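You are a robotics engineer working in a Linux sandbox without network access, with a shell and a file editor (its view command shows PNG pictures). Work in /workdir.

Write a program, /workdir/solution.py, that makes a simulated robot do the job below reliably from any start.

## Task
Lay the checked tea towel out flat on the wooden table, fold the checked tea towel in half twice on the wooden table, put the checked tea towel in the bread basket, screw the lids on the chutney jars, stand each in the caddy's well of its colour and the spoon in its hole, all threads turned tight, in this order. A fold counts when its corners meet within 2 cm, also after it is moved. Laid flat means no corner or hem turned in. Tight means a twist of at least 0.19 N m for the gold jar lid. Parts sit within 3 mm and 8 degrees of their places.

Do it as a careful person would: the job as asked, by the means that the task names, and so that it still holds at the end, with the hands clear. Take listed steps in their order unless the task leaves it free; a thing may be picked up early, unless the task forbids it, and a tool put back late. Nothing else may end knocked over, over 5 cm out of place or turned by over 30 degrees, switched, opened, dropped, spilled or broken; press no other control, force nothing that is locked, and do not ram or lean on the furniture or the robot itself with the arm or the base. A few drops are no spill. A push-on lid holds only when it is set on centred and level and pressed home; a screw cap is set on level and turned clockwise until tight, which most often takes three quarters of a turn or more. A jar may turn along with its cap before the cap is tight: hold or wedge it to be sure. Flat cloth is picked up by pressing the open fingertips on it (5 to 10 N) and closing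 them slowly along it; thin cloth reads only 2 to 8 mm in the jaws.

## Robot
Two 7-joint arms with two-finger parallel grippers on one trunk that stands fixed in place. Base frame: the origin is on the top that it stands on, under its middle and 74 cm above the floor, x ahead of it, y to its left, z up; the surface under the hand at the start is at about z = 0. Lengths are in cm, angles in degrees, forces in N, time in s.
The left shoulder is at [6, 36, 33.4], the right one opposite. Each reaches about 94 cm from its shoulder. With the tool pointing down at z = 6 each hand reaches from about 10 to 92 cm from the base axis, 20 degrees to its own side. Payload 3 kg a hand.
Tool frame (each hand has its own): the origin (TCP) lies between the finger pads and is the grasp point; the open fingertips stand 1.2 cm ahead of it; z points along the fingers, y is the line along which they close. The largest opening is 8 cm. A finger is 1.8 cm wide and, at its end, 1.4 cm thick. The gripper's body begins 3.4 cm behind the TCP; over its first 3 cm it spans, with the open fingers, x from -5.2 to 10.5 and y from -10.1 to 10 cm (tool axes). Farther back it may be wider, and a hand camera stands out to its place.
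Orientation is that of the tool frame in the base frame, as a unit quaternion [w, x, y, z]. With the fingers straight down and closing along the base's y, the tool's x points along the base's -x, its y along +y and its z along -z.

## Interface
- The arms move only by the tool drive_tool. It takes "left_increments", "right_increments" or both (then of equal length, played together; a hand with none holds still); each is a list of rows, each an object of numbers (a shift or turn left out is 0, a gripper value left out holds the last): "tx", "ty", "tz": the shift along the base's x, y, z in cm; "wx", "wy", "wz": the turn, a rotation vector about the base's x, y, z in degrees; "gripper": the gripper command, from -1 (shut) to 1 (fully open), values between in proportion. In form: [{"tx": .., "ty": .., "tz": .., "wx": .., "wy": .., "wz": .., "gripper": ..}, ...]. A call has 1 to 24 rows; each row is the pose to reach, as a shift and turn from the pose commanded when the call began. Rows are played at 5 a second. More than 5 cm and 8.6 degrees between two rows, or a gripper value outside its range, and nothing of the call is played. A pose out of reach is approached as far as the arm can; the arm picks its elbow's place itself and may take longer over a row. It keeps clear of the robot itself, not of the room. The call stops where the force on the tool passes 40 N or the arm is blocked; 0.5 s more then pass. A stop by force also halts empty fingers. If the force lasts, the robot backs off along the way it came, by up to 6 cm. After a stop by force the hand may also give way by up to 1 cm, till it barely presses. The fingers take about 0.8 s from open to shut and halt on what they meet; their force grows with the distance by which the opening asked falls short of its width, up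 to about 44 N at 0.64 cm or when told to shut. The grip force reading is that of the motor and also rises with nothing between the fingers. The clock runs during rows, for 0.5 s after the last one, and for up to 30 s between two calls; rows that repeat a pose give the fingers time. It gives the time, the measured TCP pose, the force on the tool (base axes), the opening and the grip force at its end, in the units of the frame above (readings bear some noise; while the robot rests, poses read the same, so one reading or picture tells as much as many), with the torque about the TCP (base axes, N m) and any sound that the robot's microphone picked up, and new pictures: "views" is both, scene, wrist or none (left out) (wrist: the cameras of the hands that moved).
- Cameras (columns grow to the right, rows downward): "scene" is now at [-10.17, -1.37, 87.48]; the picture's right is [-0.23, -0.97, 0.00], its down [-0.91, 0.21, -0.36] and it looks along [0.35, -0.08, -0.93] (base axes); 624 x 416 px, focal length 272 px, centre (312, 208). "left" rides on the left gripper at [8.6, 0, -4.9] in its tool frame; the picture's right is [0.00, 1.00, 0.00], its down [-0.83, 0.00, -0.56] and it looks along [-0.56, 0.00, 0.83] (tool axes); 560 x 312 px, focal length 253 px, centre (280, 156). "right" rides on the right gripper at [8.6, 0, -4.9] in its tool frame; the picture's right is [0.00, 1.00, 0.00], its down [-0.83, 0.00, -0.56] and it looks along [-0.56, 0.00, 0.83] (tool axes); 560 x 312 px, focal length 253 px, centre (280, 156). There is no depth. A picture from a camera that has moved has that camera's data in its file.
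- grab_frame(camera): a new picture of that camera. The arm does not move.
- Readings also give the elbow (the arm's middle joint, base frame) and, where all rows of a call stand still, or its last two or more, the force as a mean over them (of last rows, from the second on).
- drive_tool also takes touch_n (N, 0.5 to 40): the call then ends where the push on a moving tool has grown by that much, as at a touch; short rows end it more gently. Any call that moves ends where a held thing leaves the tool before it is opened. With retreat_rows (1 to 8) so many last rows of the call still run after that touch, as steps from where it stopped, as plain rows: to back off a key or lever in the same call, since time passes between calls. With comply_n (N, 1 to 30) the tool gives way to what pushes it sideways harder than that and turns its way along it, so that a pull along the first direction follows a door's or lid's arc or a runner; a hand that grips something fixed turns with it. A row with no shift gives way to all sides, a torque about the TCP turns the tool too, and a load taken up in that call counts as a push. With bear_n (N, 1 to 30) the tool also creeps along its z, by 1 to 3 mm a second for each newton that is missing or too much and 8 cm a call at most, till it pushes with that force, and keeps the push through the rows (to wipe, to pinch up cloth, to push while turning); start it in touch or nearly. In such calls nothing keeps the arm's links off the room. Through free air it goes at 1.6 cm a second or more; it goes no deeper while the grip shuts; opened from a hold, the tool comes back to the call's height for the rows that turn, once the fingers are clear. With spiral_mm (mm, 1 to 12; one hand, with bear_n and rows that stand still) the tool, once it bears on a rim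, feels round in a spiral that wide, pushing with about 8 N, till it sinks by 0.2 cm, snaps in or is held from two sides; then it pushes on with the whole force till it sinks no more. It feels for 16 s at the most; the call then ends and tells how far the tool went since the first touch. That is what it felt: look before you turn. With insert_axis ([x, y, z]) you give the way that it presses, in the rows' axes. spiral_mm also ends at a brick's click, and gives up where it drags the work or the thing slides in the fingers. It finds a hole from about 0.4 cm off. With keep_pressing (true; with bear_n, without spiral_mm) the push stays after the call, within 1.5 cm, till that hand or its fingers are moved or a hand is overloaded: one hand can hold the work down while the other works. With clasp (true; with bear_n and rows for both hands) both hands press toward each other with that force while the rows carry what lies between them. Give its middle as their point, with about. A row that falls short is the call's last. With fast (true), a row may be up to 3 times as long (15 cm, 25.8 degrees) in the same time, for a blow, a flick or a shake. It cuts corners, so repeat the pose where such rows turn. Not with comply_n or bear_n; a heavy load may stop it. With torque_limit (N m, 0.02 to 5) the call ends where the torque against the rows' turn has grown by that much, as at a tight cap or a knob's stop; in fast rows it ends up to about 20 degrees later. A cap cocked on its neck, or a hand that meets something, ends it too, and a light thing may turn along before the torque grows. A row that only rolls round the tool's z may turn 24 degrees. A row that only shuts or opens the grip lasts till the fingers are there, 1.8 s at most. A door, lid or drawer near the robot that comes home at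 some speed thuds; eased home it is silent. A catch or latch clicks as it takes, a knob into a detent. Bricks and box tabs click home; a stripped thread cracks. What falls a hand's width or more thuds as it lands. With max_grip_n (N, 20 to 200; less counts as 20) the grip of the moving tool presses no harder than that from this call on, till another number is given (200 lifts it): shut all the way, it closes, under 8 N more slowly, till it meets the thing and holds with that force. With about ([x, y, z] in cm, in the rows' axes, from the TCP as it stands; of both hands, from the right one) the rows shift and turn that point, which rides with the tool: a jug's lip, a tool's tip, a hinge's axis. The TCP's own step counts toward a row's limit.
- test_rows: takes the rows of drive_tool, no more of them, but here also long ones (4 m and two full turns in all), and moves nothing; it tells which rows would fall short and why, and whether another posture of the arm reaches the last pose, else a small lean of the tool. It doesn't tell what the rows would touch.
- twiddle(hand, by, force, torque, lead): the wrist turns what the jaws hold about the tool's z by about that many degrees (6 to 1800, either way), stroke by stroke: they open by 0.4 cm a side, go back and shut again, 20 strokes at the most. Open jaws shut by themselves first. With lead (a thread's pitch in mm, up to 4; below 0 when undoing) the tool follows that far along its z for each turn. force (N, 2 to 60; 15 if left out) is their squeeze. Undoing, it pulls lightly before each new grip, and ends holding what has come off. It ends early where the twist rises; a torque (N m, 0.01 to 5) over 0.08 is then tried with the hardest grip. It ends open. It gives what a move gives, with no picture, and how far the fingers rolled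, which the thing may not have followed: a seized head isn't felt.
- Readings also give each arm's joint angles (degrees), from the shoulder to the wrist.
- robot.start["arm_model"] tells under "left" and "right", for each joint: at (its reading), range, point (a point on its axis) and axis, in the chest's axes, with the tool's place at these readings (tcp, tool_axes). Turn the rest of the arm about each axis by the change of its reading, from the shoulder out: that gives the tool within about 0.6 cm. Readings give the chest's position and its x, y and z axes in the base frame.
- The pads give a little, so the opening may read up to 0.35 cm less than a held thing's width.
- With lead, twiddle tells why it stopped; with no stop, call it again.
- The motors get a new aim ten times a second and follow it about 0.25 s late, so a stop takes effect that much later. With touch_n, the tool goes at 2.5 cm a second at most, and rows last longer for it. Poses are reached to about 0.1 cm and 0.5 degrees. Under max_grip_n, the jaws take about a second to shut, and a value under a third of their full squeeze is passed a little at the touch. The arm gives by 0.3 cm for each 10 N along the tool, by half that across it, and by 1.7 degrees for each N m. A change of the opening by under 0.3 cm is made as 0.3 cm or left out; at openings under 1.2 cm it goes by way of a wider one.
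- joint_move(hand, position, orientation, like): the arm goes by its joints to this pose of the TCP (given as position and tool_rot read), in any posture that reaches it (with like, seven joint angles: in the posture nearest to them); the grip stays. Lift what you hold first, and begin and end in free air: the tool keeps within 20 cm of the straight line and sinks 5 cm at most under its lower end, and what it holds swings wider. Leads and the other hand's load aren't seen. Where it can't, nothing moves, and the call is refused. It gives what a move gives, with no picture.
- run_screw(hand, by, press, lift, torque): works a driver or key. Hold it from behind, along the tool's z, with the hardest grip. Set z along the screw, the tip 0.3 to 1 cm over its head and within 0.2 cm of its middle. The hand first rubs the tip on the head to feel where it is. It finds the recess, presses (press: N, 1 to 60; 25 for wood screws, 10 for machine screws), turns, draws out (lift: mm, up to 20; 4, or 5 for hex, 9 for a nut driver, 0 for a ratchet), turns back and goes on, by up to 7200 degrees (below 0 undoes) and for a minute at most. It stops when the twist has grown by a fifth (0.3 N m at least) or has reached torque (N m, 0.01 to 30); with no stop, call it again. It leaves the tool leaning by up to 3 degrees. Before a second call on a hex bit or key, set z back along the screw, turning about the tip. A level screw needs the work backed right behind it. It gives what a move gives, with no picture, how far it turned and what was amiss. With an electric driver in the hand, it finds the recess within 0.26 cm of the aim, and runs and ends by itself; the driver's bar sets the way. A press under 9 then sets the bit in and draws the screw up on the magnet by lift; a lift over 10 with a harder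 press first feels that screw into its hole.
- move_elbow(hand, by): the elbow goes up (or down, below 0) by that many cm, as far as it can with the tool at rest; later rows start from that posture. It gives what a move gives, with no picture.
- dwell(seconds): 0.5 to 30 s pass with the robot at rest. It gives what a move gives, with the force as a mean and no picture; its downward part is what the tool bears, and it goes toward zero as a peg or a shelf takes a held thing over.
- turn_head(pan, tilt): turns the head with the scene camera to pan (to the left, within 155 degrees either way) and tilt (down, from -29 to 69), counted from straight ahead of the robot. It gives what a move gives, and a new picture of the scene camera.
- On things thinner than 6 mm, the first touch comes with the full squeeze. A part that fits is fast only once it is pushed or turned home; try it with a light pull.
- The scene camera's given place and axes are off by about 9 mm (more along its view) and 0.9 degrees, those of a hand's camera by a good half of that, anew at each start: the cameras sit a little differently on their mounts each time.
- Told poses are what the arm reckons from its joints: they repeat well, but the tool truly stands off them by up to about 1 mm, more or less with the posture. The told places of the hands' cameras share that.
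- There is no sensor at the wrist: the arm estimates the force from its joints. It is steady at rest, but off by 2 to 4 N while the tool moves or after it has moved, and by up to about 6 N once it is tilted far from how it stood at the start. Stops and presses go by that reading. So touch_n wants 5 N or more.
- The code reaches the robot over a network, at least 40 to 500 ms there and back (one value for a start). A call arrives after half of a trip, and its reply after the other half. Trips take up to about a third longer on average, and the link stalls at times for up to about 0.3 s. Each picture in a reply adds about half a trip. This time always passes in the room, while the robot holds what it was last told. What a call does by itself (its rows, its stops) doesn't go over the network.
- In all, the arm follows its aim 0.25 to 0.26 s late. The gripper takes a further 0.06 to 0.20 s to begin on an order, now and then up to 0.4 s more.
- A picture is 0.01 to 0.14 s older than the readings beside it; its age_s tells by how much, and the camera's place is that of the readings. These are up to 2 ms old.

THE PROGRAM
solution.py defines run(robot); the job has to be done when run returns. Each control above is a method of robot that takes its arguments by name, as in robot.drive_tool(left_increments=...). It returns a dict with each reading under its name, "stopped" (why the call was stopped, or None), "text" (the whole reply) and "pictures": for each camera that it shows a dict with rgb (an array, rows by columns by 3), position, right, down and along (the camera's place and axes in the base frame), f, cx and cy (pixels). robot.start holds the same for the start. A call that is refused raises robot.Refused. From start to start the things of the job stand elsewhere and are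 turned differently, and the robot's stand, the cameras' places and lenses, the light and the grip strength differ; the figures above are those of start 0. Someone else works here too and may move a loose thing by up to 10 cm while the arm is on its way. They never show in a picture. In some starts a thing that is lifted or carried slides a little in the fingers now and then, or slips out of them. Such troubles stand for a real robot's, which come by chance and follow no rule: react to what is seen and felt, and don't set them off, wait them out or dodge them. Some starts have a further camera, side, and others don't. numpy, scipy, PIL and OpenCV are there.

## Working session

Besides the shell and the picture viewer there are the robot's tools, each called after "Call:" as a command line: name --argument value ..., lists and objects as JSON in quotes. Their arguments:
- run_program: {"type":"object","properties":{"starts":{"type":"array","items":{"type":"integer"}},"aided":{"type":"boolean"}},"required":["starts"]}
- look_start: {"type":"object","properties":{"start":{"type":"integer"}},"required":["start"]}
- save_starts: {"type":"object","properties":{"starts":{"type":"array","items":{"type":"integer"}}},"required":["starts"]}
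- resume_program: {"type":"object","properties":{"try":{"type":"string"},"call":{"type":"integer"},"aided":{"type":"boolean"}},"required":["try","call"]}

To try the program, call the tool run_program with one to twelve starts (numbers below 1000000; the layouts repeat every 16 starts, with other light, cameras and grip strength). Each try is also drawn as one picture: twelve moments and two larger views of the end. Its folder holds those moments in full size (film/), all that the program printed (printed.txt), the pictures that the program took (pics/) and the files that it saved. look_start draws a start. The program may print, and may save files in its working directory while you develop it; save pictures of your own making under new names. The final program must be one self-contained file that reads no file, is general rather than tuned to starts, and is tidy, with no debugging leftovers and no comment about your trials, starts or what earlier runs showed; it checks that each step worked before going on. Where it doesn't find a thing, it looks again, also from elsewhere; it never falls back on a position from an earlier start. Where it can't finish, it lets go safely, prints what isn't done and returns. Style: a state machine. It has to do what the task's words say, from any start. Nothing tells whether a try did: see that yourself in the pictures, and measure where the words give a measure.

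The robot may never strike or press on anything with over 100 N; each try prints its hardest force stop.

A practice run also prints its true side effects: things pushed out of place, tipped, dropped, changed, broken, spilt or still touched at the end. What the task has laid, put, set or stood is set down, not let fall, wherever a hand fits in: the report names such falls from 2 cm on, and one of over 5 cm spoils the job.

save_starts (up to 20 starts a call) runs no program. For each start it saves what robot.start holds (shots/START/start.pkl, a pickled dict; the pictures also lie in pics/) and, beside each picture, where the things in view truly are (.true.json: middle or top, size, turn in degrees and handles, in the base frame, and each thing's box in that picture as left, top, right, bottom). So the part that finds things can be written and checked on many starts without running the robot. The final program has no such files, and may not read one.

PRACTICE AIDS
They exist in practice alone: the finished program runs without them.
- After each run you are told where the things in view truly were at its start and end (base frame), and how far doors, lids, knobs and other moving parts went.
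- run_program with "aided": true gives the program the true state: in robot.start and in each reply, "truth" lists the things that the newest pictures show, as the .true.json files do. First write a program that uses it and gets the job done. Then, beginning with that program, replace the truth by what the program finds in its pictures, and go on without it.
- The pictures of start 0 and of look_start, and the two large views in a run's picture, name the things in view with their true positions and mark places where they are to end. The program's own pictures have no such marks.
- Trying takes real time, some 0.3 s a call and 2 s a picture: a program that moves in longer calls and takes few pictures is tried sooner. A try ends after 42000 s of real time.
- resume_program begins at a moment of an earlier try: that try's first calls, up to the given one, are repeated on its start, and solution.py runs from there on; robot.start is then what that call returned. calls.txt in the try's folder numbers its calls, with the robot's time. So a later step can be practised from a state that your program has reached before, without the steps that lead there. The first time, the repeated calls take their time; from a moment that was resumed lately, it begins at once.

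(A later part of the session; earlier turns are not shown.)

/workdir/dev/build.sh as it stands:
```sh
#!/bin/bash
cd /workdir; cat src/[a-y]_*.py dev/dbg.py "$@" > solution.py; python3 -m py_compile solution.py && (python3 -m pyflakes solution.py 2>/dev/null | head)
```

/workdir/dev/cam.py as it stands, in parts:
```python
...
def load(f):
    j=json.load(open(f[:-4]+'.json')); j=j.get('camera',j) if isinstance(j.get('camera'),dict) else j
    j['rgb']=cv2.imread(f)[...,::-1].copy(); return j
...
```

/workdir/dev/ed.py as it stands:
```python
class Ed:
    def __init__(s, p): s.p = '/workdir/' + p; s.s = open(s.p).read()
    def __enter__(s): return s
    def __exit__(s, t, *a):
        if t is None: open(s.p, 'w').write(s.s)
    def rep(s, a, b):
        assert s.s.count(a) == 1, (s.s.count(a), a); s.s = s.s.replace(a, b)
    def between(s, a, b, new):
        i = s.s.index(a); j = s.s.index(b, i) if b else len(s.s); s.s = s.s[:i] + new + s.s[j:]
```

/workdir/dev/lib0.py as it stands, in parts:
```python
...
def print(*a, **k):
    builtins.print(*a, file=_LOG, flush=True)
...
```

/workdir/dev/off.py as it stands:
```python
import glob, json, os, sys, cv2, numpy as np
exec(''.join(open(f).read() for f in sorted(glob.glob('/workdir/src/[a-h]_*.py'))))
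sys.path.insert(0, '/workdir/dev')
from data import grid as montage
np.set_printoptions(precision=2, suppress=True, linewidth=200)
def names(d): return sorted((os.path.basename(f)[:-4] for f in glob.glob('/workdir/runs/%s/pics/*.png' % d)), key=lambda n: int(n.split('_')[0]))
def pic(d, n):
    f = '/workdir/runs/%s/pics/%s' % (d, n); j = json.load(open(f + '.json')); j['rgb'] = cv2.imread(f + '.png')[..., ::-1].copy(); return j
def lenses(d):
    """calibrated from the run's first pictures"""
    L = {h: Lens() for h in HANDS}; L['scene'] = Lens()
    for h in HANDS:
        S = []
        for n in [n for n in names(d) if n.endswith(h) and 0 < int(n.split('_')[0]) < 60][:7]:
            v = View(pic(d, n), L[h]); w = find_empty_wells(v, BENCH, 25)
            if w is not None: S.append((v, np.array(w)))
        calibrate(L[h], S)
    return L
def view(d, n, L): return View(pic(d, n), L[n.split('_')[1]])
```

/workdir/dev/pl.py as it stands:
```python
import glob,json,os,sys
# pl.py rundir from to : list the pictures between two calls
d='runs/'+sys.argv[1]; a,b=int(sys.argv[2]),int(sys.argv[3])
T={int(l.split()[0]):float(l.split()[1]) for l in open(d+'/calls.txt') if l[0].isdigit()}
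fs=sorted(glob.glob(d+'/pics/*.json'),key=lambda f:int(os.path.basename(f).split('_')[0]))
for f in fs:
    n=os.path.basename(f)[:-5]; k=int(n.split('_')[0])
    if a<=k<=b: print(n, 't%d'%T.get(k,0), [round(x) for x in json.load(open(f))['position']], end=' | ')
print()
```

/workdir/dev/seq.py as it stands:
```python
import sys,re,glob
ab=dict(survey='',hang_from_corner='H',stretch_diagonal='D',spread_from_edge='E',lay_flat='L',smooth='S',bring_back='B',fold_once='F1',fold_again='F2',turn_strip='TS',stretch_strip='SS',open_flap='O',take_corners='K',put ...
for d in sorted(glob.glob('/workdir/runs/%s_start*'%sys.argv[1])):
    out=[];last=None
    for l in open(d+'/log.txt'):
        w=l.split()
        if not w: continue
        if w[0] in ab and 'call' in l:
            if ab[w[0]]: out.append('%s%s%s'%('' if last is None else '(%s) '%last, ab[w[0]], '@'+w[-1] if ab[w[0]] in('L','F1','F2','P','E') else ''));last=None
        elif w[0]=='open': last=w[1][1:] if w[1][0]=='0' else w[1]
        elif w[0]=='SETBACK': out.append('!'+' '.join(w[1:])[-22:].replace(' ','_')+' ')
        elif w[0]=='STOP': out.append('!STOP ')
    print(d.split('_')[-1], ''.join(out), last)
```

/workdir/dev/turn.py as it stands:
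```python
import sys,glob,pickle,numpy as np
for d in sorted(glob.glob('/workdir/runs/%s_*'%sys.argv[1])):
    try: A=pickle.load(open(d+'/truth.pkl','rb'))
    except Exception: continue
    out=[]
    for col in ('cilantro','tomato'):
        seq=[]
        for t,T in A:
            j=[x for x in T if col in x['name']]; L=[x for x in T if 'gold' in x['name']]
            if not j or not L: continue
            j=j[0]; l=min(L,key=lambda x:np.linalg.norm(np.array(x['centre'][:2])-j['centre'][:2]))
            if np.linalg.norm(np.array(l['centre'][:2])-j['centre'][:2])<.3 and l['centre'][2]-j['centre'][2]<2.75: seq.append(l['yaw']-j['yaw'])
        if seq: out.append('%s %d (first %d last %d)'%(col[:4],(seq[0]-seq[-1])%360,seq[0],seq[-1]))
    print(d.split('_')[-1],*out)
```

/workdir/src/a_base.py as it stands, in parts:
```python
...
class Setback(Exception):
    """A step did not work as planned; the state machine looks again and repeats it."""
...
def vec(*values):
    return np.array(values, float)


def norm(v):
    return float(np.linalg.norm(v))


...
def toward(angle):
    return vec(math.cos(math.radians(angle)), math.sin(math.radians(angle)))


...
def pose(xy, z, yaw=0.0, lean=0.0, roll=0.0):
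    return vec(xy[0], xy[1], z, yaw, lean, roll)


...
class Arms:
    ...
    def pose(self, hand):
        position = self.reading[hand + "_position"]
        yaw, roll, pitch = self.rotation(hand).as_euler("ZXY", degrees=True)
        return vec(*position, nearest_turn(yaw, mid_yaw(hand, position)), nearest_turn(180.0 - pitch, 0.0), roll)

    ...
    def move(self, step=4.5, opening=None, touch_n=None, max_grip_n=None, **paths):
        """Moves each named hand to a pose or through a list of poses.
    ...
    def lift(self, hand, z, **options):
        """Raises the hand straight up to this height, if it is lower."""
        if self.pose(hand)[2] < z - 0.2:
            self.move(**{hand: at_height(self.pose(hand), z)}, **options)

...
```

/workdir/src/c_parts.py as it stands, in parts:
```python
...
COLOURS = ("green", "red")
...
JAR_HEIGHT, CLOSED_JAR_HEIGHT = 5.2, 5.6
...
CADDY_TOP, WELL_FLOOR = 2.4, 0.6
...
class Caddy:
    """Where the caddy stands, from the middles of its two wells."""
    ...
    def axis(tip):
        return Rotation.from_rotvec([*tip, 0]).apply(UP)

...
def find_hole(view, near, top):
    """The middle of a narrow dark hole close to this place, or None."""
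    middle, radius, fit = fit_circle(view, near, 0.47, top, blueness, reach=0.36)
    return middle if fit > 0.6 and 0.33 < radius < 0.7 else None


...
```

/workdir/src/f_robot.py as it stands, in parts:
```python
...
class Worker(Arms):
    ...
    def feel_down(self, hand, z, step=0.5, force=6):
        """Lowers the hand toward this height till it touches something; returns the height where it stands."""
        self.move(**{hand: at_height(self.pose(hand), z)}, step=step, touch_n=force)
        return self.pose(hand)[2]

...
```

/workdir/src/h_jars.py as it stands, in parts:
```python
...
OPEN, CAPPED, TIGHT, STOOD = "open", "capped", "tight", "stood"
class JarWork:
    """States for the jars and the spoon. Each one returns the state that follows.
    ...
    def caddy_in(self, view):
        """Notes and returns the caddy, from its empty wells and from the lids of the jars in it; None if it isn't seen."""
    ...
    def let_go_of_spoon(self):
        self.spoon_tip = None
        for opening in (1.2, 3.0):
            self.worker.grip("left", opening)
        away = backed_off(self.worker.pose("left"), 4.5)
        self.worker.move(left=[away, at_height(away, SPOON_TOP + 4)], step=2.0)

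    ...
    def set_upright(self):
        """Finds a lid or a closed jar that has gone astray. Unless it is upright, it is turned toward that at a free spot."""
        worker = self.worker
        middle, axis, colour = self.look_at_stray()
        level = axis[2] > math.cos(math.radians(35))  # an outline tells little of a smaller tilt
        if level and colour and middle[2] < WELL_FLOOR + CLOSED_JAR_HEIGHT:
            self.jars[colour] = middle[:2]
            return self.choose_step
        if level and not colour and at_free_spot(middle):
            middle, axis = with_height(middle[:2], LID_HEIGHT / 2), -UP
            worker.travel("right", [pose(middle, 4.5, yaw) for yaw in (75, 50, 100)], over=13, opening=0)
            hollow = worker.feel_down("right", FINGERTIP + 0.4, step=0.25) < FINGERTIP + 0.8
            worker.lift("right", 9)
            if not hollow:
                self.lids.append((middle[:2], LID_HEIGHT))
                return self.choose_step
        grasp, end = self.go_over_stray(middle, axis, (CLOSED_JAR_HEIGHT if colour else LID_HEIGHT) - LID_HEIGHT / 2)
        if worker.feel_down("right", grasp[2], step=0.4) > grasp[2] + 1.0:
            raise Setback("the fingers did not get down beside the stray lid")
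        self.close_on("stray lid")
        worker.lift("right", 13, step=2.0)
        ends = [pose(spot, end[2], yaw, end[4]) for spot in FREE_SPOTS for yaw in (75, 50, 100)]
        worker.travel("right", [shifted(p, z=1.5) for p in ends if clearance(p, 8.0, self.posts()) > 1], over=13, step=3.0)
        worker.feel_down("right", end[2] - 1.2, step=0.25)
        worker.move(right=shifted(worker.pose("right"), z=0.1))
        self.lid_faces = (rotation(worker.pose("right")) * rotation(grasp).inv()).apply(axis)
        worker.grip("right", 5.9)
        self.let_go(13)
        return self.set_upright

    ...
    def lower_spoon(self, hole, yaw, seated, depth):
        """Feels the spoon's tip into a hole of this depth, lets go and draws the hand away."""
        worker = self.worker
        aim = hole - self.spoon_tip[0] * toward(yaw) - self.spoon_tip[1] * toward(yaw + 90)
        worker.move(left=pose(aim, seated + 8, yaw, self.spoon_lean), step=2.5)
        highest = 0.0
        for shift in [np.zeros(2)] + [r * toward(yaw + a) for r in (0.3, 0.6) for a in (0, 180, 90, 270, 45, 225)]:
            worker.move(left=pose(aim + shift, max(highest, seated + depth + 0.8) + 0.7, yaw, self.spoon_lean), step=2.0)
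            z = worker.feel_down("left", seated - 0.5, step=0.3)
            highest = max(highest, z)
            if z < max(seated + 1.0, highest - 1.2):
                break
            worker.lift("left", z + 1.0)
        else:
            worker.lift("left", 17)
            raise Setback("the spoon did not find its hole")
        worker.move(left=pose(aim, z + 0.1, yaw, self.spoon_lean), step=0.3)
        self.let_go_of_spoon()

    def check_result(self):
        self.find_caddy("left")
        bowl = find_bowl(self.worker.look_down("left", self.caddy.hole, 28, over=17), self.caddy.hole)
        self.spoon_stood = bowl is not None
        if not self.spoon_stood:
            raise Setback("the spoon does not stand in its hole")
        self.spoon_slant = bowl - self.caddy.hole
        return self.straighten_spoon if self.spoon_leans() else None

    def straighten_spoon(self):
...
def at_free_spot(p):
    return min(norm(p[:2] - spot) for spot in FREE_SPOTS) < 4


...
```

```bash
cd /workdir && for s in 71; do echo == $s; grep -v noreach runs/194_start$s/log.txt | grep -v '^set_upright\|felt' | sed 's/array//g; s/  */ /g' | cut -c1-170 ; done; for s in 65 73; do echo == $s; grep -v noreach runs/194_start$s/log.txt | grep 'SETB\|stray\|STOP' | sed 's/array//g; s/  */ /g' | cut -c1-130; done; python3 dev/turn.py 194
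```

```text
== 71
get_ready green 0.0 call 0
[([ 0.01, 0.49, -0.75, 0.09, -0.03, -0.33]), ([-0.29, -0.15, -1.42, 0.02, 0.17, 0.03])]
take_spoon green 65.7 call 58
cap_jar green 103.2 call 82
 DROP at [ 35.27 24.68 13.15 45.03 -22.07 0.04] call 96
SETBACK cap_jar the held thing left the tool
 stray [35.67 24.16 1.42] [0.31 0.18 0.93] None tilt 21 TRUE (([35.7, 24.1, 1.4]), 164, 114.0, None) call 183 t 154.8
 plan [ 35.67 24.16 1.42 28.75 -10. 0. ] [35.67 24.16 1.43 28.75 10.98 0. ]
 stray [41.93 5.09 0.69] [-0.29 -0.25 0.92] None tilt 23 TRUE (([42. , 5.2, 0.7]), 180, 163.0, None) call 221 t 193.2
 plan [ 41.93 5.09 1.51 73.83 -52. 0. ] [41.93 5.09 2.7 73.83 35. 0. ]
 stray [42.23 5.51 2.74] [ 0.27 0.96 -0.06] None tilt 94 TRUE (([42.3, 5.6, 2.7]), 90, 165.0, None) call 263 t 237.9
 plan [ 42.23 5.51 2.74 73.88 -62. 0. ] [42.23 5.51 1.56 73.88 28.72 0. ]
 stray [42.2 5.17 0.83] [-0.09 -0.21 0.97] None tilt 13 TRUE (([42.2, 5.2, 0.7]), 0, 171.0, None) call 301 t 278.1
cap_jar green 291.0 call 311
 DROP at [ 37.1 19.32 12.62 63.81 -15.94 -0.37] call 325
SETBACK cap_jar the held thing left the tool
 stray [39.61 15.47 0.83] [-0.28 0.16 0.95] None tilt 19 TRUE (([39.7, 15.5, 0.7]), 180, -155.0, None) call 357 t 331.1
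 plan [ 39.61 15.47 1.42 151.85 -10. 0. ] [ 39.61 15.47 1.4 151.85 8.63 0. ]
 stray [42.2 5.16 0.74] [-0.3 -0.22 0.93] None tilt 22 TRUE (([42.2, 5.2, 0.7]), 180, 129.0, None) call 395 t 372.0
 plan [ 42.2 5.16 1.51 73.67 -52. 0. ] [42.2 5.16 2.7 73.67 35. 0. ]
 stray [42.32 5.54 2.76] [ 0.28 0.96 -0.06] None tilt 94 TRUE (([42.3, 5.6, 2.7]), 90, 166.0, None) call 437 t 416.7
 plan [ 42.32 5.54 2.76 73.84 -62. 0. ] [42.32 5.54 1.56 73.84 28.5 0. ]
 stray [41.82 5.01 0.85] [-0.15 -0.2 0.97] None tilt 15 TRUE (([41.9, 5.1, 0.7]), 0, -161.0, None) call 474 t 456.2
cap_jar green 468.6 call 484
screw_lid green 496.1 call 503
cap_jar red 561.1 call 537
 DROP at [ 27.41 23.93 13.29 44.94 -21.87 -0.07] call 557
SETBACK cap_jar the held thing left the tool
 stray [30.06 32.42 0.98] [0.03 0.17 0.98] None tilt 10 TRUE (([30.2, 32.5, 0.7]), 180, 115.0, None) call 652 t 614.2
 plan [30.06 32.42 1.37 85.63 -6. 0. ] [30.06 32.42 1.34 85.63 4.11 0. ]
 stray [42.24 5.25 0.74] [-0.17 -0.25 0.95] None tilt 18 TRUE (([42.2, 5.3, 0.7]), 180, 108.0, None) call 690 t 652.5
 plan [ 42.24 5.25 1.51 73.69 -52. 0. ] [42.24 5.25 2.7 73.69 35. 0. ]
 stray [43.02 9.19 0.65] [-0.03 0.13 0.99] None tilt 8 TRUE (([43. , 9.2, 0.7]), 180, 106.0, None) call 733 t 699.1
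 plan [ 43.02 9.19 1.34 105.67 -4. 0. ] [ 43.02 9.19 1.34 105.67 3.83 0. ]
 stray [41.93 4.98 0.83] [-0.29 -0.24 0.93] None tilt 22 TRUE (([42. , 5. , 0.7]), 180, 67.0, None) call 771 t 736.5
 plan [ 41.93 4.98 1.51 73.76 -52. 0. ] [41.93 4.98 2.7 73.76 35. 0. ]
 stray [42.26 5.7 2.67] [ 0.29 0.96 -0.07] None tilt 94 TRUE (([42.3, 5.8, 2.7]), 90, -15.0, None) call 813 t 781.3
 plan [ 42.26 5.7 2.67 73.99 -62. 0. ] [42.26 5.7 1.56 73.99 28.96 0. ]
 stray [42.29 5.03 0.84] [ 0.18 -0.11 0.98] None tilt 12 TRUE (([42.3, 5.1, 0.7]), 0, -97.0, None) call 851 t 821.8
 plan [ 42.29 5.03 1.51 73.51 -52. 0. ] [42.29 5.03 2.7 73.51 35. 0. ]
SETBACK set_upright the fingers missed the stray lid
 stray [38.74 -2.41 0.88] [-0.01 -0.22 0.97] None tilt 13 TRUE (([38.8, -2.3, 0.7]), 0, -96.0, None) call 881 t 856.1
 plan [38.74 -2.41 1.37 90.74 6. 0. ] [38.74 -2.41 1.38 90.74 -6.87 0. ]
 stray [42.09 4.9 0.85] [ 0.12 -0.13 0.98] None tilt 10 TRUE (([42.1, 5. , 0.7]), 0, -113.0, None) call 918 t 892.9
cap_jar red 904.5 call 928
screw_lid red 948.6 call 948
stand_jar red 1014.3 call 982
 DROP at [ 21.73 3.17 7.16 166.67 0.11 0.01] call 996
SETBACK stand_jar the held thing left the tool
 stray [21.67 3.32 5.64] [-0.01 -0.09 1. ] red tilt 5 TRUE (([21.7, 3.3, 5.5]), 0, 6.0, ([0., 0., 1.])) call 1015 t 1054.3
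stand_jar green 1060.0 call 1020
 DROP at [ 24.53 16.54 8.48 167.6 0.11 0.01] call 1033
SETBACK stand_jar the held thing left the tool
 stray [30.62 20.19 5.49] [-0.21 0.18 0.96] green tilt 16 TRUE (([30.7, 20.1, 5.3]), 0, -46.0, ([0., 0., 1.])) call 1104 t 1116.3
stand_jar green 1122.9 call 1109
 DROP at [ 14.49 5.04 8.46 167.94 -0.1 -0.13] call 1122
SETBACK stand_jar the held thing left the tool
 stray [17.25 11.71 5.32] [ 0.05 -0.31 0.95] green tilt 18 TRUE (([17.2, 11.7, 5.4]), 15, -43.0, ([ 0. , -0.26, 1. ])) call 1150 t 1170.2
stand_jar green 1175.7 call 1155
SETBACK stand_jar the jar did not slide into its well
 stray [17.08 11.3 5.32] [-0.02 -0.31 0.95] green tilt 18 TRUE (([17.1, 11.4, 5.3]), 13, -44.0, ([ 0.04, -0.22, 0.96])) call 1204 t 1233.6
stand_jar green 1238.8 call 1209
SETBACK stand_jar the jar did not slide into its well
 stray [16.8 11.1 5.3] [ 0.03 -0.27 0.96] green tilt 16 TRUE (([16.8, 11.2, 5.3]), 12, -44.0, ([ 0. , -0.22, 1. ])) call 1265 t 1294.3
stand_jar green 1299.4 call 1270
SETBACK stand_jar the jar did not slide into its well
 stray [16.44 10.87 5.27] [ 0.11 -0.24 0.96] green tilt 15 TRUE (([16.4, 11. , 5.3]), 11, -46.0, ([ 0. , -0.17, 1. ])) call 1326 t 1354.3
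stand_jar green 1359.5 call 1331
SETBACK stand_jar the jar did not slide into its well
 stray [16.31 10.68 5.24] [ 0.16 -0.21 0.96] green tilt 16 TRUE (([16.3, 10.8, 5.3]), 12, -47.0, ([ 0.04, -0.17, 1. ])) call 1387 t 1415.1
stand_jar green 1420.3 call 1392
SETBACK stand_jar the jar did not slide into its well
 stray [15.78 11.1 4.97] [-0.08 -0.2 0.98] green tilt 13 TRUE (([15.9, 11.3, 4.9]), 0, -53.0, ([0., 0., 1.])) call 1448 t 1475.0
stand_jar green 1480.2 call 1453
end ['standing the spoon upright in its hole'] 1511.2 2028
== 65
 STOP 99.0 stopped in row 24 (left hand): the held thing left the tool; the commanded pose is now the measured one
SETBACK take_spoon stopped in row 24 (left hand): the held thing left the tool
SETBACK cap_jar the held thing left the tool
 stray [39.5 21.82 0.87] [-0.13 -0.5 0.85] None tilt 31 TRUE (([39.5, 21.8, 0.7]), 0, 135.0, None) call 206 t 197.0
 stray [41.69 4.32 1.03] [-0.17 -0.12 0.98] None tilt 12 TRUE (([41.7, 4.4, 0.7]), 0, 135.0, None) call 236 t 229.1
SETBACK cap_jar the held thing left the tool
 stray [39.17 15.67 1.17] [0.26 0.08 0.96] None tilt 16 TRUE (([39.1, 15.7, 0.7]), 180, -116.0, None) call 291 t 279.7
 STOP 295.0 stopped in row 14 (left hand): the held thing left the tool; the commanded pose is now the measured one
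SETBACK set_upright stopped in row 14 (left hand): the held thing left the tool
 stray [39.14 15.55 1.18] [-0.07 -0.44 0.89] None tilt 27 TRUE (([39.1, 15.6, 0.7]), 180, -117.0, None) call 359 t 362.1
 stray [41.76 4.08 0.87] [-0.01 -0.25 0.97] None tilt 15 TRUE (([41.8, 4.2, 0.7]), 180, -159.0, None) call 396 t 396.6
 stray [42.44 5.55 2.97] [ 0.24 0.97 -0.07] None tilt 94 TRUE (([42.4, 5.7, 2.7]), 90, 165.0, None) call 439 t 442.5
 stray [42. 5.31 0.99] [-0.07 -0.45 0.89] None tilt 27 TRUE (([42. , 5.4, 0.7]), 0, 112.0, None) call 477 t 482.8
SETBACK cap_jar the held thing left the tool
 stray [20.06 0.15 3.18] [0.42 0.65 0.63] None tilt 51 TRUE (([20.1, 0.1, 3.1]), 48, -140.0, None) call 577 t 621.1
 stray [42.43 5.68 0.94] [0.01 0.2 0.98] None tilt 12 TRUE (([42.4, 5.7, 0.7]), 0, -140.0, None) call 615 t 657.4
SETBACK stand_jar the held thing left the tool
 stray [26.79 3.55 6.35] [-0.25 0.28 0.93] red tilt 22 TRUE (([26.8, 3.6, 6.1]), 17, -20.0, ([-0.17, 0.22, 0.96])) call 710 t 801.
 stray [41.9 5.46 5.22] [-0.07 -0.06 1. ] red tilt 5 TRUE (([41.9, 5.4, 4.9]), 0, -83.0, ([0., 0., 1.])) call 747 t 838.4
SETBACK stand_jar the held thing left the tool
 stray [41.65 5.63 4.58] [ 0.54 -0.5 0.68] red tilt 47 TRUE (([41.9, 5.5, 4.9]), 0, -83.0, ([0., 0., 1.])) call 791 t 884.5
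 stray [42.92 7.57 3.03] [ 0.31 0.95 -0. ] red tilt 90 TRUE (([42.9, 7.7, 2.7]), 88, 166.0, ([0.3 , 0.96, 0.04])) call 828 t 922.7
 stray [41.92 5.49 5.24] [-0.07 -0.06 1. ] red tilt 5 TRUE (([42. , 5.5, 4.9]), 0, -141.0, ([0., 0., 1.])) call 865 t 960.2
SETBACK stand_jar the held thing left the tool
 stray [19.91 8.45 5.27] [-0.02 0.14 0.99] green tilt 8 TRUE (([19.9, 8.4, 4.9]), 0, -129.0, ([0., 0., 1.])) call 945 t 1047.5
SETBACK stand_jar the held thing left the tool
 stray [21.24 -1.76 5.57] [ 0.25 -0.84 0.49] green tilt 61 TRUE (([21.3, -1.9, 5.3]), 58, -148.0, ([ 0.26, -0.78, 0.52])) call 982
 stray [41.58 4.69 5.18] [-0. 0.08 1. ] green tilt 5 TRUE (([41.6, 4.6, 4.9]), 0, -162.0, ([0., 0., 1.])) call 1020 t 1130.5
== 73
SETBACK cap_jar the held thing left the tool
 stray [35.58 17.32 2.72] [0.88 0.03 0.48] None tilt 61 TRUE (([35.5, 17.4, 2.6]), 122, 115.0, None) call 132 t 147.4
 stray [42.01 5.07 0.89] [ 0.23 -0.09 0.97] None tilt 14 TRUE (([41.9, 5.2, 0.7]), 180, -158.0, None) call 170 t 188.6
 stray [41.85 5.71 2.79] [ 0.28 0.96 -0.06] None tilt 93 TRUE (([41.8, 5.9, 2.7]), 90, 165.0, None) call 213 t 232.7
 stray [41.8 5.13 0.79] [ 0.13 -0.25 0.96] None tilt 16 TRUE (([41.8, 5.2, 0.7]), 0, 121.0, None) call 251 t 272.4
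SETBACK cap_jar the held thing left the tool
 stray [39.68 15.49 0.92] [0.18 0.15 0.97] None tilt 14 TRUE (([39.6, 15.5, 0.7]), 180, -106.0, None) call 309 t 331.0
 stray [41.92 4.74 0.98] [ 0.28 -0.05 0.96] None tilt 17 TRUE (([41.8, 4.8, 0.7]), 180, 106.0, None) call 348 t 374.3
 stray [42.42 5.55 2.87] [ 0.29 0.95 -0.08] None tilt 94 TRUE (([42.4, 5.8, 2.7]), 90, 165.0, None) call 390 t 418.9
 stray [41.85 5.06 0.84] [ 0.27 -0.03 0.96] None tilt 16 TRUE (([41.8, 5.2, 0.7]), 0, -130.0, None) call 428 t 458.3
SETBACK cap_jar the held thing left the tool
 stray [26.65 21.83 1.63] [-0.15 -0.27 0.95] None tilt 18 TRUE (([26.6, 21.9, 1.6]), 10, -144.0, None) call 556 t 625.6
 stray [42.03 4.81 0.86] [ 0.03 -0.04 1. ] None tilt 3 TRUE (([41.9, 4.9, 0.7]), 0, -130.0, None) call 593 t 662.9
SETBACK stand_jar the held thing left the tool
 stray [24.46 1.16 5.62] [ 0.02 -0.08 1. ] red tilt 5 TRUE (([24.4, 1.2, 5.5]), 0, -23.0, ([0., 0., 1.])) call 689 t 804.1
SETBACK stand_jar the held thing left the tool
 stray [30.75 17.68 5.49] [-0.17 0.09 0.98] green tilt 11 TRUE (([30.7, 17.6, 5.3]), 0, -13.0, ([0., 0., 1.])) call 750 t 854.8
SETBACK stand_jar the held thing left the tool
 stray [18.83 9.36 4.99] [-0.06 -0.25 0.97] green tilt 15 TRUE (([18.9, 9.6, 4.9]), 0, -13.0, ([0., 0., 1.])) call 791 t 900.3
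SETBACK stand_spoon the spoon did not find its hole
start65 cila 352 (first 182 last -170) toma 352 (first -71 last -63)
start71 cila 354 (first 256 last -98) toma 353 (first -52 last -45)
start73 cila 353 (first -65 last -58) toma 353 (first -65 last -58)
```

```bash
cd /workdir && tail -8 runs/194_start73/log.txt | cut -c1-200; python3 dev/pl.py 194_start73 820 2000; python3 - <<'EOF'
import pickle,numpy as np
A=pickle.load(open('/workdir/runs/194_start73/truth.pkl','rb'))
for t,T in A:
    if t>915 or 85<t<104:
        print(t,[(x['name'][-5:],x['centre'],x.get('tilt'),x.get('yaw')) for x in T if 'spoon' in x['name'] or 'caddy' in x['name']])
EOF
```

```text
    noreach l [ 38.  20.  17. -90. -40.   0.] -> [  20.   -1.    8. -111.  -40.    0.] [30, 0, 10, 146, -33, 66, -28] row 1 (row 1: the arm would meet the other arm; short by 1.1 cm and 1.0 degrees; a
    noreach l [ 38.  20.  17. -90. -40.   0.] -> [  20.   -1.    8. -108.  -40.    0.] [30, 0, 10, 146, -33, 66, -28] row 1 (row 1: the arm would meet the other arm; short by 1.0 cm and 1.0 degrees; a
SETBACK stand_spoon the spoon did not find its hole
stand_spoon green 1001.0 call 878
    noreach l [ 38.  20.  17. -90. -40.   0.] -> [  20.   -1.    8. -111.  -40.    0.] [28, 0, 12, 146, -33, 66, -28] row 1 (row 1: the arm would meet the other arm; short by 1.1 cm and 1.0 degrees; a
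    noreach l [ 38.  20.  17. -90. -40.   0.] -> [  20.   -1.    8. -108.  -40.    0.] [28, 0, 12, 146, -33, 66, -28] row 1 (row 1: the arm would meet the other arm; short by 1.0 cm and 1.0 degrees; a
check_result green 1025.1 call 904
end [] 1029.9 1223
829_right t947 [22, 10, 36] | 836_right t953 [14, 20, 25] | 839_right t955 [22, 19, 25] | 842_right t960 [30, 8, 25] | 845_right t964 [15, 1, 25] | 850_right t970 [22, 10, 36] | 853_right t973 [21, 2, 24] | 856_right t977 [19, 10, 21] | 873_right t995 [17, 3, 21] | 889_left t1005 [20, -1, 34] | 892_left t1009 [20, -1, 26] | 947_left t0 [20, -1, 34] | 950_left t0 [20, -1, 26] | 964_left t0 [21, 2, 24] | 967_left t0 [20, -1, 28] | Traceback (most recent call last):
  File "<stdin>", line 4, in <module>
TypeError: '>' not supported between instances of 'NoneType' and 'int'
```

```bash
cd /workdir && python3 - <<'EOF'
import pickle,numpy as np
A=pickle.load(open('/workdir/runs/194_start73/truth.pkl','rb'))
for i,(t,T) in enumerate(A):
    if i>len(A)-8 or 17<i<24:
        print(i,t,[(x['name'][-5:],x['centre'],x.get('tilt'),x.get('yaw')) for x in T if 'spoon' in x['name'] or 'caddy' in x['name']])
EOF
python3 dev/pl.py 194_start73 55 90
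cat > /tmp/s1.py <<'EOF'
exec(open('/workdir/dev/off.py').read())
d='194_start73'; L=lenses(d)
J=JarWork(None); J.stage={c:STOOD for c in COLOURS}
ims=[]
for n in ['889_left','892_left','947_left','950_left']:
    J.caddy=Caddy(vec(17.3,3.0),vec(24.5,1.5))
    v=view(d,n,L); c=J.caddy_in(v); print(n,c.centre,c.yaw,c.hole,find_hole(v,c.hole,CADDY_TOP-.1)); ims.append(v.rgb.astype(np.uint8))
cv2.imwrite('/tmp/a.png',np.concatenate([ims[1],ims[3]],1)[...,::-1])
EOF
python3 /tmp/s1.py
```

```text
18 None [('caddy', [20.8, 2.0, 1.2], 0, -101.0), ('spoon', [19.4, 14.3, 6.3], 0, -90.0)]
19 37.1 [('caddy', [20.8, 2.0, 1.2], 0, -101.0), ('spoon', [19.4, 14.3, 6.3], 0, -90.0)]
20 None [('caddy', [20.8, 2.0, 1.2], 0, -101.0), ('spoon', [19.4, 14.3, 6.3], 0, -90.0)]
21 39.7 [('caddy', [20.8, 2.0, 1.2], 0, -101.0), ('spoon', [19.4, 14.3, 6.3], 0, -90.0)]
22 None [('caddy', [20.8, 2.0, 1.2], 0, -101.0), ('spoon', [19.4, 14.3, 6.3], 0, -90.0)]
23 41.7 [('caddy', [20.8, 2.0, 1.2], 0, -101.0), ('spoon', [19.4, 14.3, 6.3], 0, -90.0)]
571 1022.2 [('caddy', [20.9, 2.3, 1.2], 0, -101.0), ('spoon', [20.3, -0.5, 6.5], 0, -84.0)]
572 1023.5 [('caddy', [20.9, 2.3, 1.2], 0, -101.0), ('spoon', [20.3, -0.4, 6.5], 1, -84.0)]
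573 1025.1 [('caddy', [20.9, 2.3, 1.2], 0, -101.0), ('spoon', [20.3, -0.4, 6.5], 1, -84.0)]
574 1028.1 [('caddy', [20.9, 2.3, 1.2], 0, -101.0), ('spoon', [20.3, -0.4, 6.5], 1, -84.0)]
575 None [('caddy', [20.9, 2.3, 1.2], 0, -101.0), ('spoon', [20.3, -0.4, 6.5], 1, -84.0)]
576 1029.9 [('caddy', [20.9, 2.3, 1.2], 0, -101.0), ('spoon', [20.3, -0.4, 6.5], 1, -84.0)]
577 None [('caddy', [20.9, 2.3, 1.2], 0, -101.0), ('spoon', [20.3, -0.4, 6.5], 1, -84.0)]
062_right t70 [22, 10, 36] | 065_right t76 [22, 10, 36] | 073_right t89 [22, 10, 36] | 080_left t100 [22, 10, 36] | 084_left t105 [18, 8, 26] | 
889_left [20.78  2.  ] -102.4314569473249 [20.15 -0.85] [20.27 -0.93]
892_left [20.75  2.  ] -102.7513115246053 [20.11 -0.85] [20.3  -0.94]
947_left [20.78  1.99] -102.44846313735282 [20.15 -0.86] [20.27 -0.94]
950_left [20.74  1.98] -102.69760850011326 [20.1  -0.87] [20.28 -0.95]
```

View /tmp/a.png

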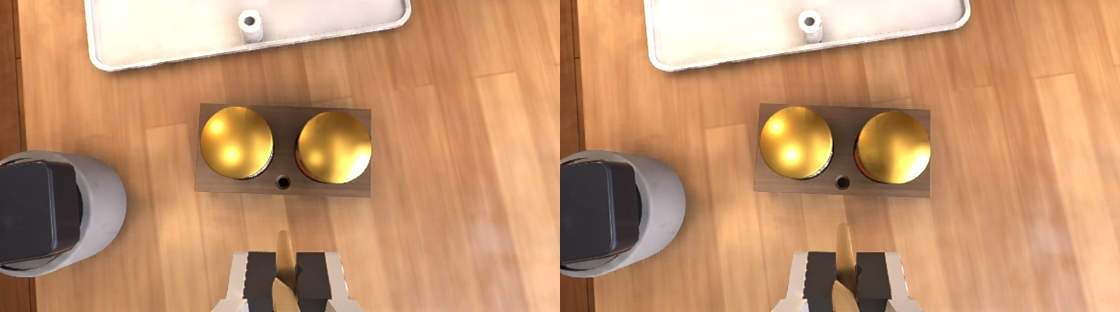

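```bash
cd /workdir && python3 - <<'EOF'
import pickle,numpy as np
A=pickle.load(open('/workdir/runs/194_start73/truth.pkl','rb'))
last=None
for i,(t,T) in enumerate(A):
    if t and t>80:
        s=[(x['name'][-5:],x['centre'],x.get('tilt'),x.get('yaw')) for x in T if 'spoon' in x['name'] or ('caddy' in x['name'] and t>925)]
        if s and s!=last and (t<965 or t>995): print(t,s); last=s
EOF
```

```text
83.2 [('spoon', [19.4, 14.3, 6.3], 0, -90.0)]
89.3 [('spoon', [19.5, 14.3, 6.3], 0, -85.0)]
90.6 [('spoon', [19.4, 14.3, 8.6], 0, -85.0)]
92.1 [('spoon', [18.9, 11.0, 12.5], 0, -85.0)]
97.7 [('spoon', [54.2, 36.1, 8.3], 1, 42.0)]
98.6 [('spoon', [55.0, 37.0, 8.0], 1, 49.0)]
110.5 [('spoon', [55.1, 37.0, 8.0], 1, 49.0)]
111.6 [('spoon', [55.0, 37.0, 8.0], 1, 49.0)]
124.3 [('spoon', [55.1, 37.0, 8.0], 1, 49.0)]
127.2 [('spoon', [55.0, 37.0, 8.0], 1, 49.0)]
141.3 [('spoon', [55.1, 37.0, 8.0], 1, 49.0)]
144.4 [('spoon', [55.0, 37.0, 8.0], 1, 49.0)]
183.6 [('spoon', [55.1, 37.0, 8.0], 1, 49.0)]
188.6 [('spoon', [55.0, 37.0, 8.0], 1, 49.0)]
229.3 [('spoon', [55.1, 37.0, 8.0], 1, 49.0)]
232.7 [('spoon', [55.0, 37.0, 8.0], 1, 49.0)]
328.0 [('spoon', [55.0, 37.0, 7.9], 1, 49.0)]
337.8 [('spoon', [55.0, 37.0, 8.0], 1, 49.0)]
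345.2 [('spoon', [55.0, 37.0, 7.9], 1, 49.0)]
350.8 [('spoon', [55.0, 37.0, 8.0], 1, 49.0)]
354.3 [('spoon', [55.0, 37.0, 7.9], 1, 49.0)]
355.6 [('spoon', [55.0, 37.0, 8.0], 1, 49.0)]
358.1 [('spoon', [55.0, 37.0, 7.9], 1, 49.0)]
360.9 [('spoon', [55.0, 37.0, 8.0], 1, 49.0)]
366.9 [('spoon', [55.0, 37.0, 7.9], 1, 49.0)]
369.5 [('spoon', [55.0, 37.0, 8.0], 1, 49.0)]
381.6 [('spoon', [55.0, 37.0, 7.9], 1, 49.0)]
396.3 [('spoon', [55.0, 37.0, 8.0], 1, 49.0)]
398.6 [('spoon', [55.0, 37.0, 7.9], 1, 49.0)]
406.8 [('spoon', [55.0, 37.0, 8.0], 1, 49.0)]
412.8 [('spoon', [55.0, 37.0, 7.9], 1, 49.0)]
795.5 [('spoon', [55.0, 37.1, 7.9], 1, 49.0)]
799.9 [('spoon', [55.0, 37.0, 7.9], 1, 49.0)]
881.6 [('spoon', [55.0, 37.1, 7.9], 1, 49.0)]
882.5 [('spoon', [55.0, 37.0, 7.9], 1, 49.0)]
900.3 [('spoon', [55.0, 37.0, 7.8], 1, 49.0)]
905.8 [('spoon', [55.0, 37.0, 7.9], 1, 49.0)]
908.1 [('spoon', [55.0, 37.0, 7.8], 1, 49.0)]
910.0 [('spoon', [55.0, 37.1, 7.8], 1, 49.0)]
915.2 [('spoon', [55.0, 37.0, 7.8], 1, 49.0)]
926.0 [('caddy', [20.8, 2.0, 1.2], 0, -101.0), ('spoon', [55.0, 37.0, 7.8], 1, 49.0)]
946.8 [('caddy', [20.8, 2.0, 1.2], 0, -101.0), ('spoon', [38.0, 19.9, 14.0], 0, -76.0)]
951.3 [('caddy', [20.8, 2.0, 1.2], 0, -101.0), ('spoon', [19.6, -4.4, 21.8], 0, -85.0)]
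953.4 [('caddy', [20.8, 2.0, 1.2], 0, -101.0), ('spoon', [19.6, -4.3, 13.3], 0, -85.0)]
954.7 [('caddy', [20.8, 2.0, 1.2], 0, -101.0), ('spoon', [20.3, -0.7, 13.6], 0, -85.0)]
955.9 [('caddy', [20.8, 2.0, 1.2], 0, -101.0), ('spoon', [20.2, -0.8, 8.8], 0, -85.0)]
958.5 [('caddy', [20.8, 2.0, 1.2], 0, -101.0), ('spoon', [20.2, -0.8, 6.5], 0, -85.0)]
959.4 [('caddy', [20.8, 2.0, 1.2], 0, -101.0), ('spoon', [20.2, -0.8, 7.6], 0, -85.0)]
960.2 [('caddy', [20.8, 2.0, 1.2], 0, -101.0), ('spoon', [20.2, -1.1, 8.7], 0, -85.0)]
962.9 [('caddy', [20.8, 2.0, 1.2], 0, -101.0), ('spoon', [20.2, -1.0, 6.6], 2, -84.0)]
963.7 [('caddy', [20.8, 2.0, 1.2], 0, -101.0), ('spoon', [20.2, -1.0, 7.5], 2, -84.0)]
964.6 [('caddy', [20.8, 2.0, 1.2], 0, -101.0), ('spoon', [20.3, -0.4, 8.8], 1, -84.0)]
995.9 [('caddy', [20.8, 2.1, 1.2], 0, -101.0), ('spoon', [20.6, -1.1, 8.3], 2, -84.0)]
996.8 [('caddy', [20.8, 2.1, 1.2], 0, -101.0), ('spoon', [20.6, -1.1, 9.4], 2, -84.0)]
997.6 [('caddy', [20.8, 2.1, 1.2], 0, -101.0), ('spoon', [19.9, -0.2, 9.1], 3, -84.0)]
999.1 [('caddy', [20.8, 2.1, 1.2], 0, -101.0), ('spoon', [19.9, -0.2, 8.4], 3, -84.0)]
1000.0 [('caddy', [20.8, 2.1, 1.2], 0, -101.0), ('spoon', [19.9, -0.2, 9.4], 3, -84.0)]
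1001.0 [('caddy', [20.8, 2.1, 1.2], 0, -101.0), ('spoon', [19.9, -0.2, 14.0], 3, -84.0)]
1004.2 [('caddy', [20.8, 2.1, 1.2], 0, -101.0), ('spoon', [38.0, 20.1, 13.9], 3, -75.0)]
1008.7 [('caddy', [20.8, 2.1, 1.2], 0, -101.0), ('spoon', [19.5, -4.1, 21.7], 3, -84.0)]
1011.6 [('caddy', [20.8, 2.1, 1.2], 0, -101.0), ('spoon', [19.7, -4.1, 13.2], 3, -84.0)]
1012.9 [('caddy', [20.8, 2.1, 1.2], 0, -101.0), ('spoon', [20.2, -0.7, 13.4], 3, -84.0)]
1014.1 [('caddy', [20.8, 2.1, 1.2], 0, -101.0), ('spoon', [20.3, -0.7, 8.7], 3, -84.0)]
1015.5 [('caddy', [20.8, 2.1, 1.2], 0, -101.0), ('spoon', [20.2, -0.7, 8.3], 3, -84.0)]
1016.3 [('caddy', [20.8, 2.1, 1.2], 0, -101.0), ('spoon', [20.2, -0.7, 9.3], 3, -84.0)]
1017.2 [('caddy', [20.8, 2.1, 1.2], 0, -101.0), ('spoon', [20.2, -1.0, 9.0], 3, -84.0)]
1019.9 [('caddy', [20.8, 2.1, 1.2], 0, -101.0), ('spoon', [20.2, -1.0, 6.6], 3, -84.0)]
1021.0 [('caddy', [20.9, 2.3, 1.2], 0, -101.0), ('spoon', [20.3, -0.7, 6.7], 2, -84.0)]
1022.2 [('caddy', [20.9, 2.3, 1.2], 0, -101.0), ('spoon', [20.3, -0.5, 6.5], 0, -84.0)]
1023.5 [('caddy', [20.9, 2.3, 1.2], 0, -101.0), ('spoon', [20.3, -0.4, 6.5], 1, -84.0)]
```

```bash
cd /workdir && cat > /tmp/e1.py <<'EOF'
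exec(open('/workdir/dev/ed.py').read())
with Ed('src/h_jars.py') as e:
    e.rep('''        level = axis[2] > math.cos(math.radians(35))  # an outline tells little of a smaller tilt
        if level and colour and middle[2] < WELL_FLOOR + CLOSED_JAR_HEIGHT:
            self.jars[colour] = middle[:2]
            return self.choose_step
        if level and not colour and at_free_spot(middle):
''', '''        if colour and 4.0 < middle[2] < 6.1 and (at_free_spot(middle) or norm(middle[:2] - self.caddy.wells[colour]) < 0.8):
            self.jars[colour] = middle[:2]
            return self.choose_step
        if not colour and middle[2] < 1.9 and at_free_spot(middle):
''')
    e.between('''        """Feels the spoon's tip into a hole of this depth''', '''    def check_result(self):''', '''        """Feels the spoon's tip into a hole of this depth, lets go and draws the hand away.

        The spoon may have slid down in the fingers; then only a comparison of several places tells where the hole is.
        """
        worker, felt = self.worker, []
        aim = hole - self.spoon_tip[0] * toward(yaw) - self.spoon_tip[1] * toward(yaw + 90)
        places = [aim] + [aim + r * toward(yaw + a) for r in (0.3, 0.6) for a in (0, 180, 90, 270, 45, 225)]

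        def feel_at(xy):
            clear = min(felt, default=seated + 1.2) + depth + 0.3
            worker.lift("left", clear, step=1.0)
            worker.move(left=pose(xy, clear, yaw, self.spoon_lean), step=2.0)
            return worker.feel_down("left", seated - 0.5, step=0.3)

        worker.move(left=pose(aim, seated + 8, yaw, self.spoon_lean), step=2.5)
        for xy in places:
            felt.append(feel_at(xy))
            if min(felt) < max(seated + depth - 0.4, max(felt) - 1.2):
                break
        else:
            worker.lift("left", 17)
            raise Setback("the spoon did not find its hole")
        z = felt[-1] if felt[-1] == min(felt) else feel_at(places[np.argmin(felt)])
        worker.move(left=pose(aim, z + 0.1, yaw, self.spoon_lean), step=0.3)
        self.let_go_of_spoon()

''')
EOF
python3 /tmp/e1.py && sed -i "s/^DROPS = .*/DROPS = {('cap_jar', 'green'): 1, ('cap_jar', 'red'): 1, ('stand_jar', 'red'): 2, ('stand_jar', 'green'): 2}/" dev/j5.py && dev/build.sh dev/j5.py; python3 dev/seq.py 191 2>/dev/null | head -5; ls runs/191_start66 runs/191_start66/film; cat runs/191_start66/printed.txt | head; python3 dev/pl.py 191_start66 55 420
```

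```text
runs/191_start66:
calls.txt
film
film.png
pics
printed.txt
solution.py

runs/191_start66/film:
00_0s.png
01_52s.png
02_94s.png
03_153s.png
04_219s.png
05_358s.png
06_500s.png
07_732s.png
08_856s.png
09_1057s.png
10_1235s.png
11_1449s.png
choose_step: a jar, a lid or the caddy is not to be seen
choose_step: a jar, a lid or the caddy is not to be seen
choose_step: a jar, a lid or the caddy is not to be seen
choose_step: a jar, a lid or the caddy is not to be seen
choose_step: a jar, a lid or the caddy is not to be seen
choose_step: a jar, a lid or the caddy is not to be seen
choose_step: a jar, a lid or the caddy is not to be seen
choose_step: a jar, a lid or the caddy is not to be seen
choose_step: a jar, a lid or the caddy is not to be seen
choose_step: a jar, a lid or the caddy is not to be seen
055_left t75 [21, 5, 23] | 063_left t82 [22, 10, 36] | 075_left t114 [21, -22, 38] | 079_left t123 [41, -18, 18] | 095_right t162 [46, 14, 32] | 098_right t167 [44, 6, 18] | 116_left t207 [50, 29, 47] | 120_left t219 [55, 38, 18] | 143_left t281 [50, 29, 47] | 150_left t295 [45, 54, 18] | 151_right t296 [49, 2, 18] | 173_left t351 [50, 29, 47] | 182_left t367 [50, 29, 47] | 188_left t381 [45, 56, 17] | 196_left t399 [48, 56, 19] | 197_right t400 [47, 5, 22] | 219_left t462 [50, 29, 47] | 229_left t486 [43, 41, 36] | 238_left t508 [46, 47, 36] | 254_left t548 [56, 45, 36] | 262_left t574 [55, 45, 36] | 272_left t598 [63, 39, 36] | 282_left t614 [63, 39, 36] | 291_left t627 [56, 45, 36] | 300_right t645 [25, -55, 42] | 316_right t673 [10, -66, 37] | 323_right t685 [21, -57, 42] | 329_left t699 [22, 10, 36] | 332_left t706 [22, 10, 36] | 336_left t717 [20, 10, 26] | 342_left t732 [20, 16, 25] | 348_right t744 [22, 10, 36] | 354_right t754 [23, 15, 16] | 363_right t762 [31,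 21, 21] | 371_right t771 [31, 21, 21] | 403_right t825 [22, 10, 36] | 406_right t836 [28, 1, 36] | 413_right t853 [29, 17, 36] | 416_right t860 [18, 5, 36] | 
```

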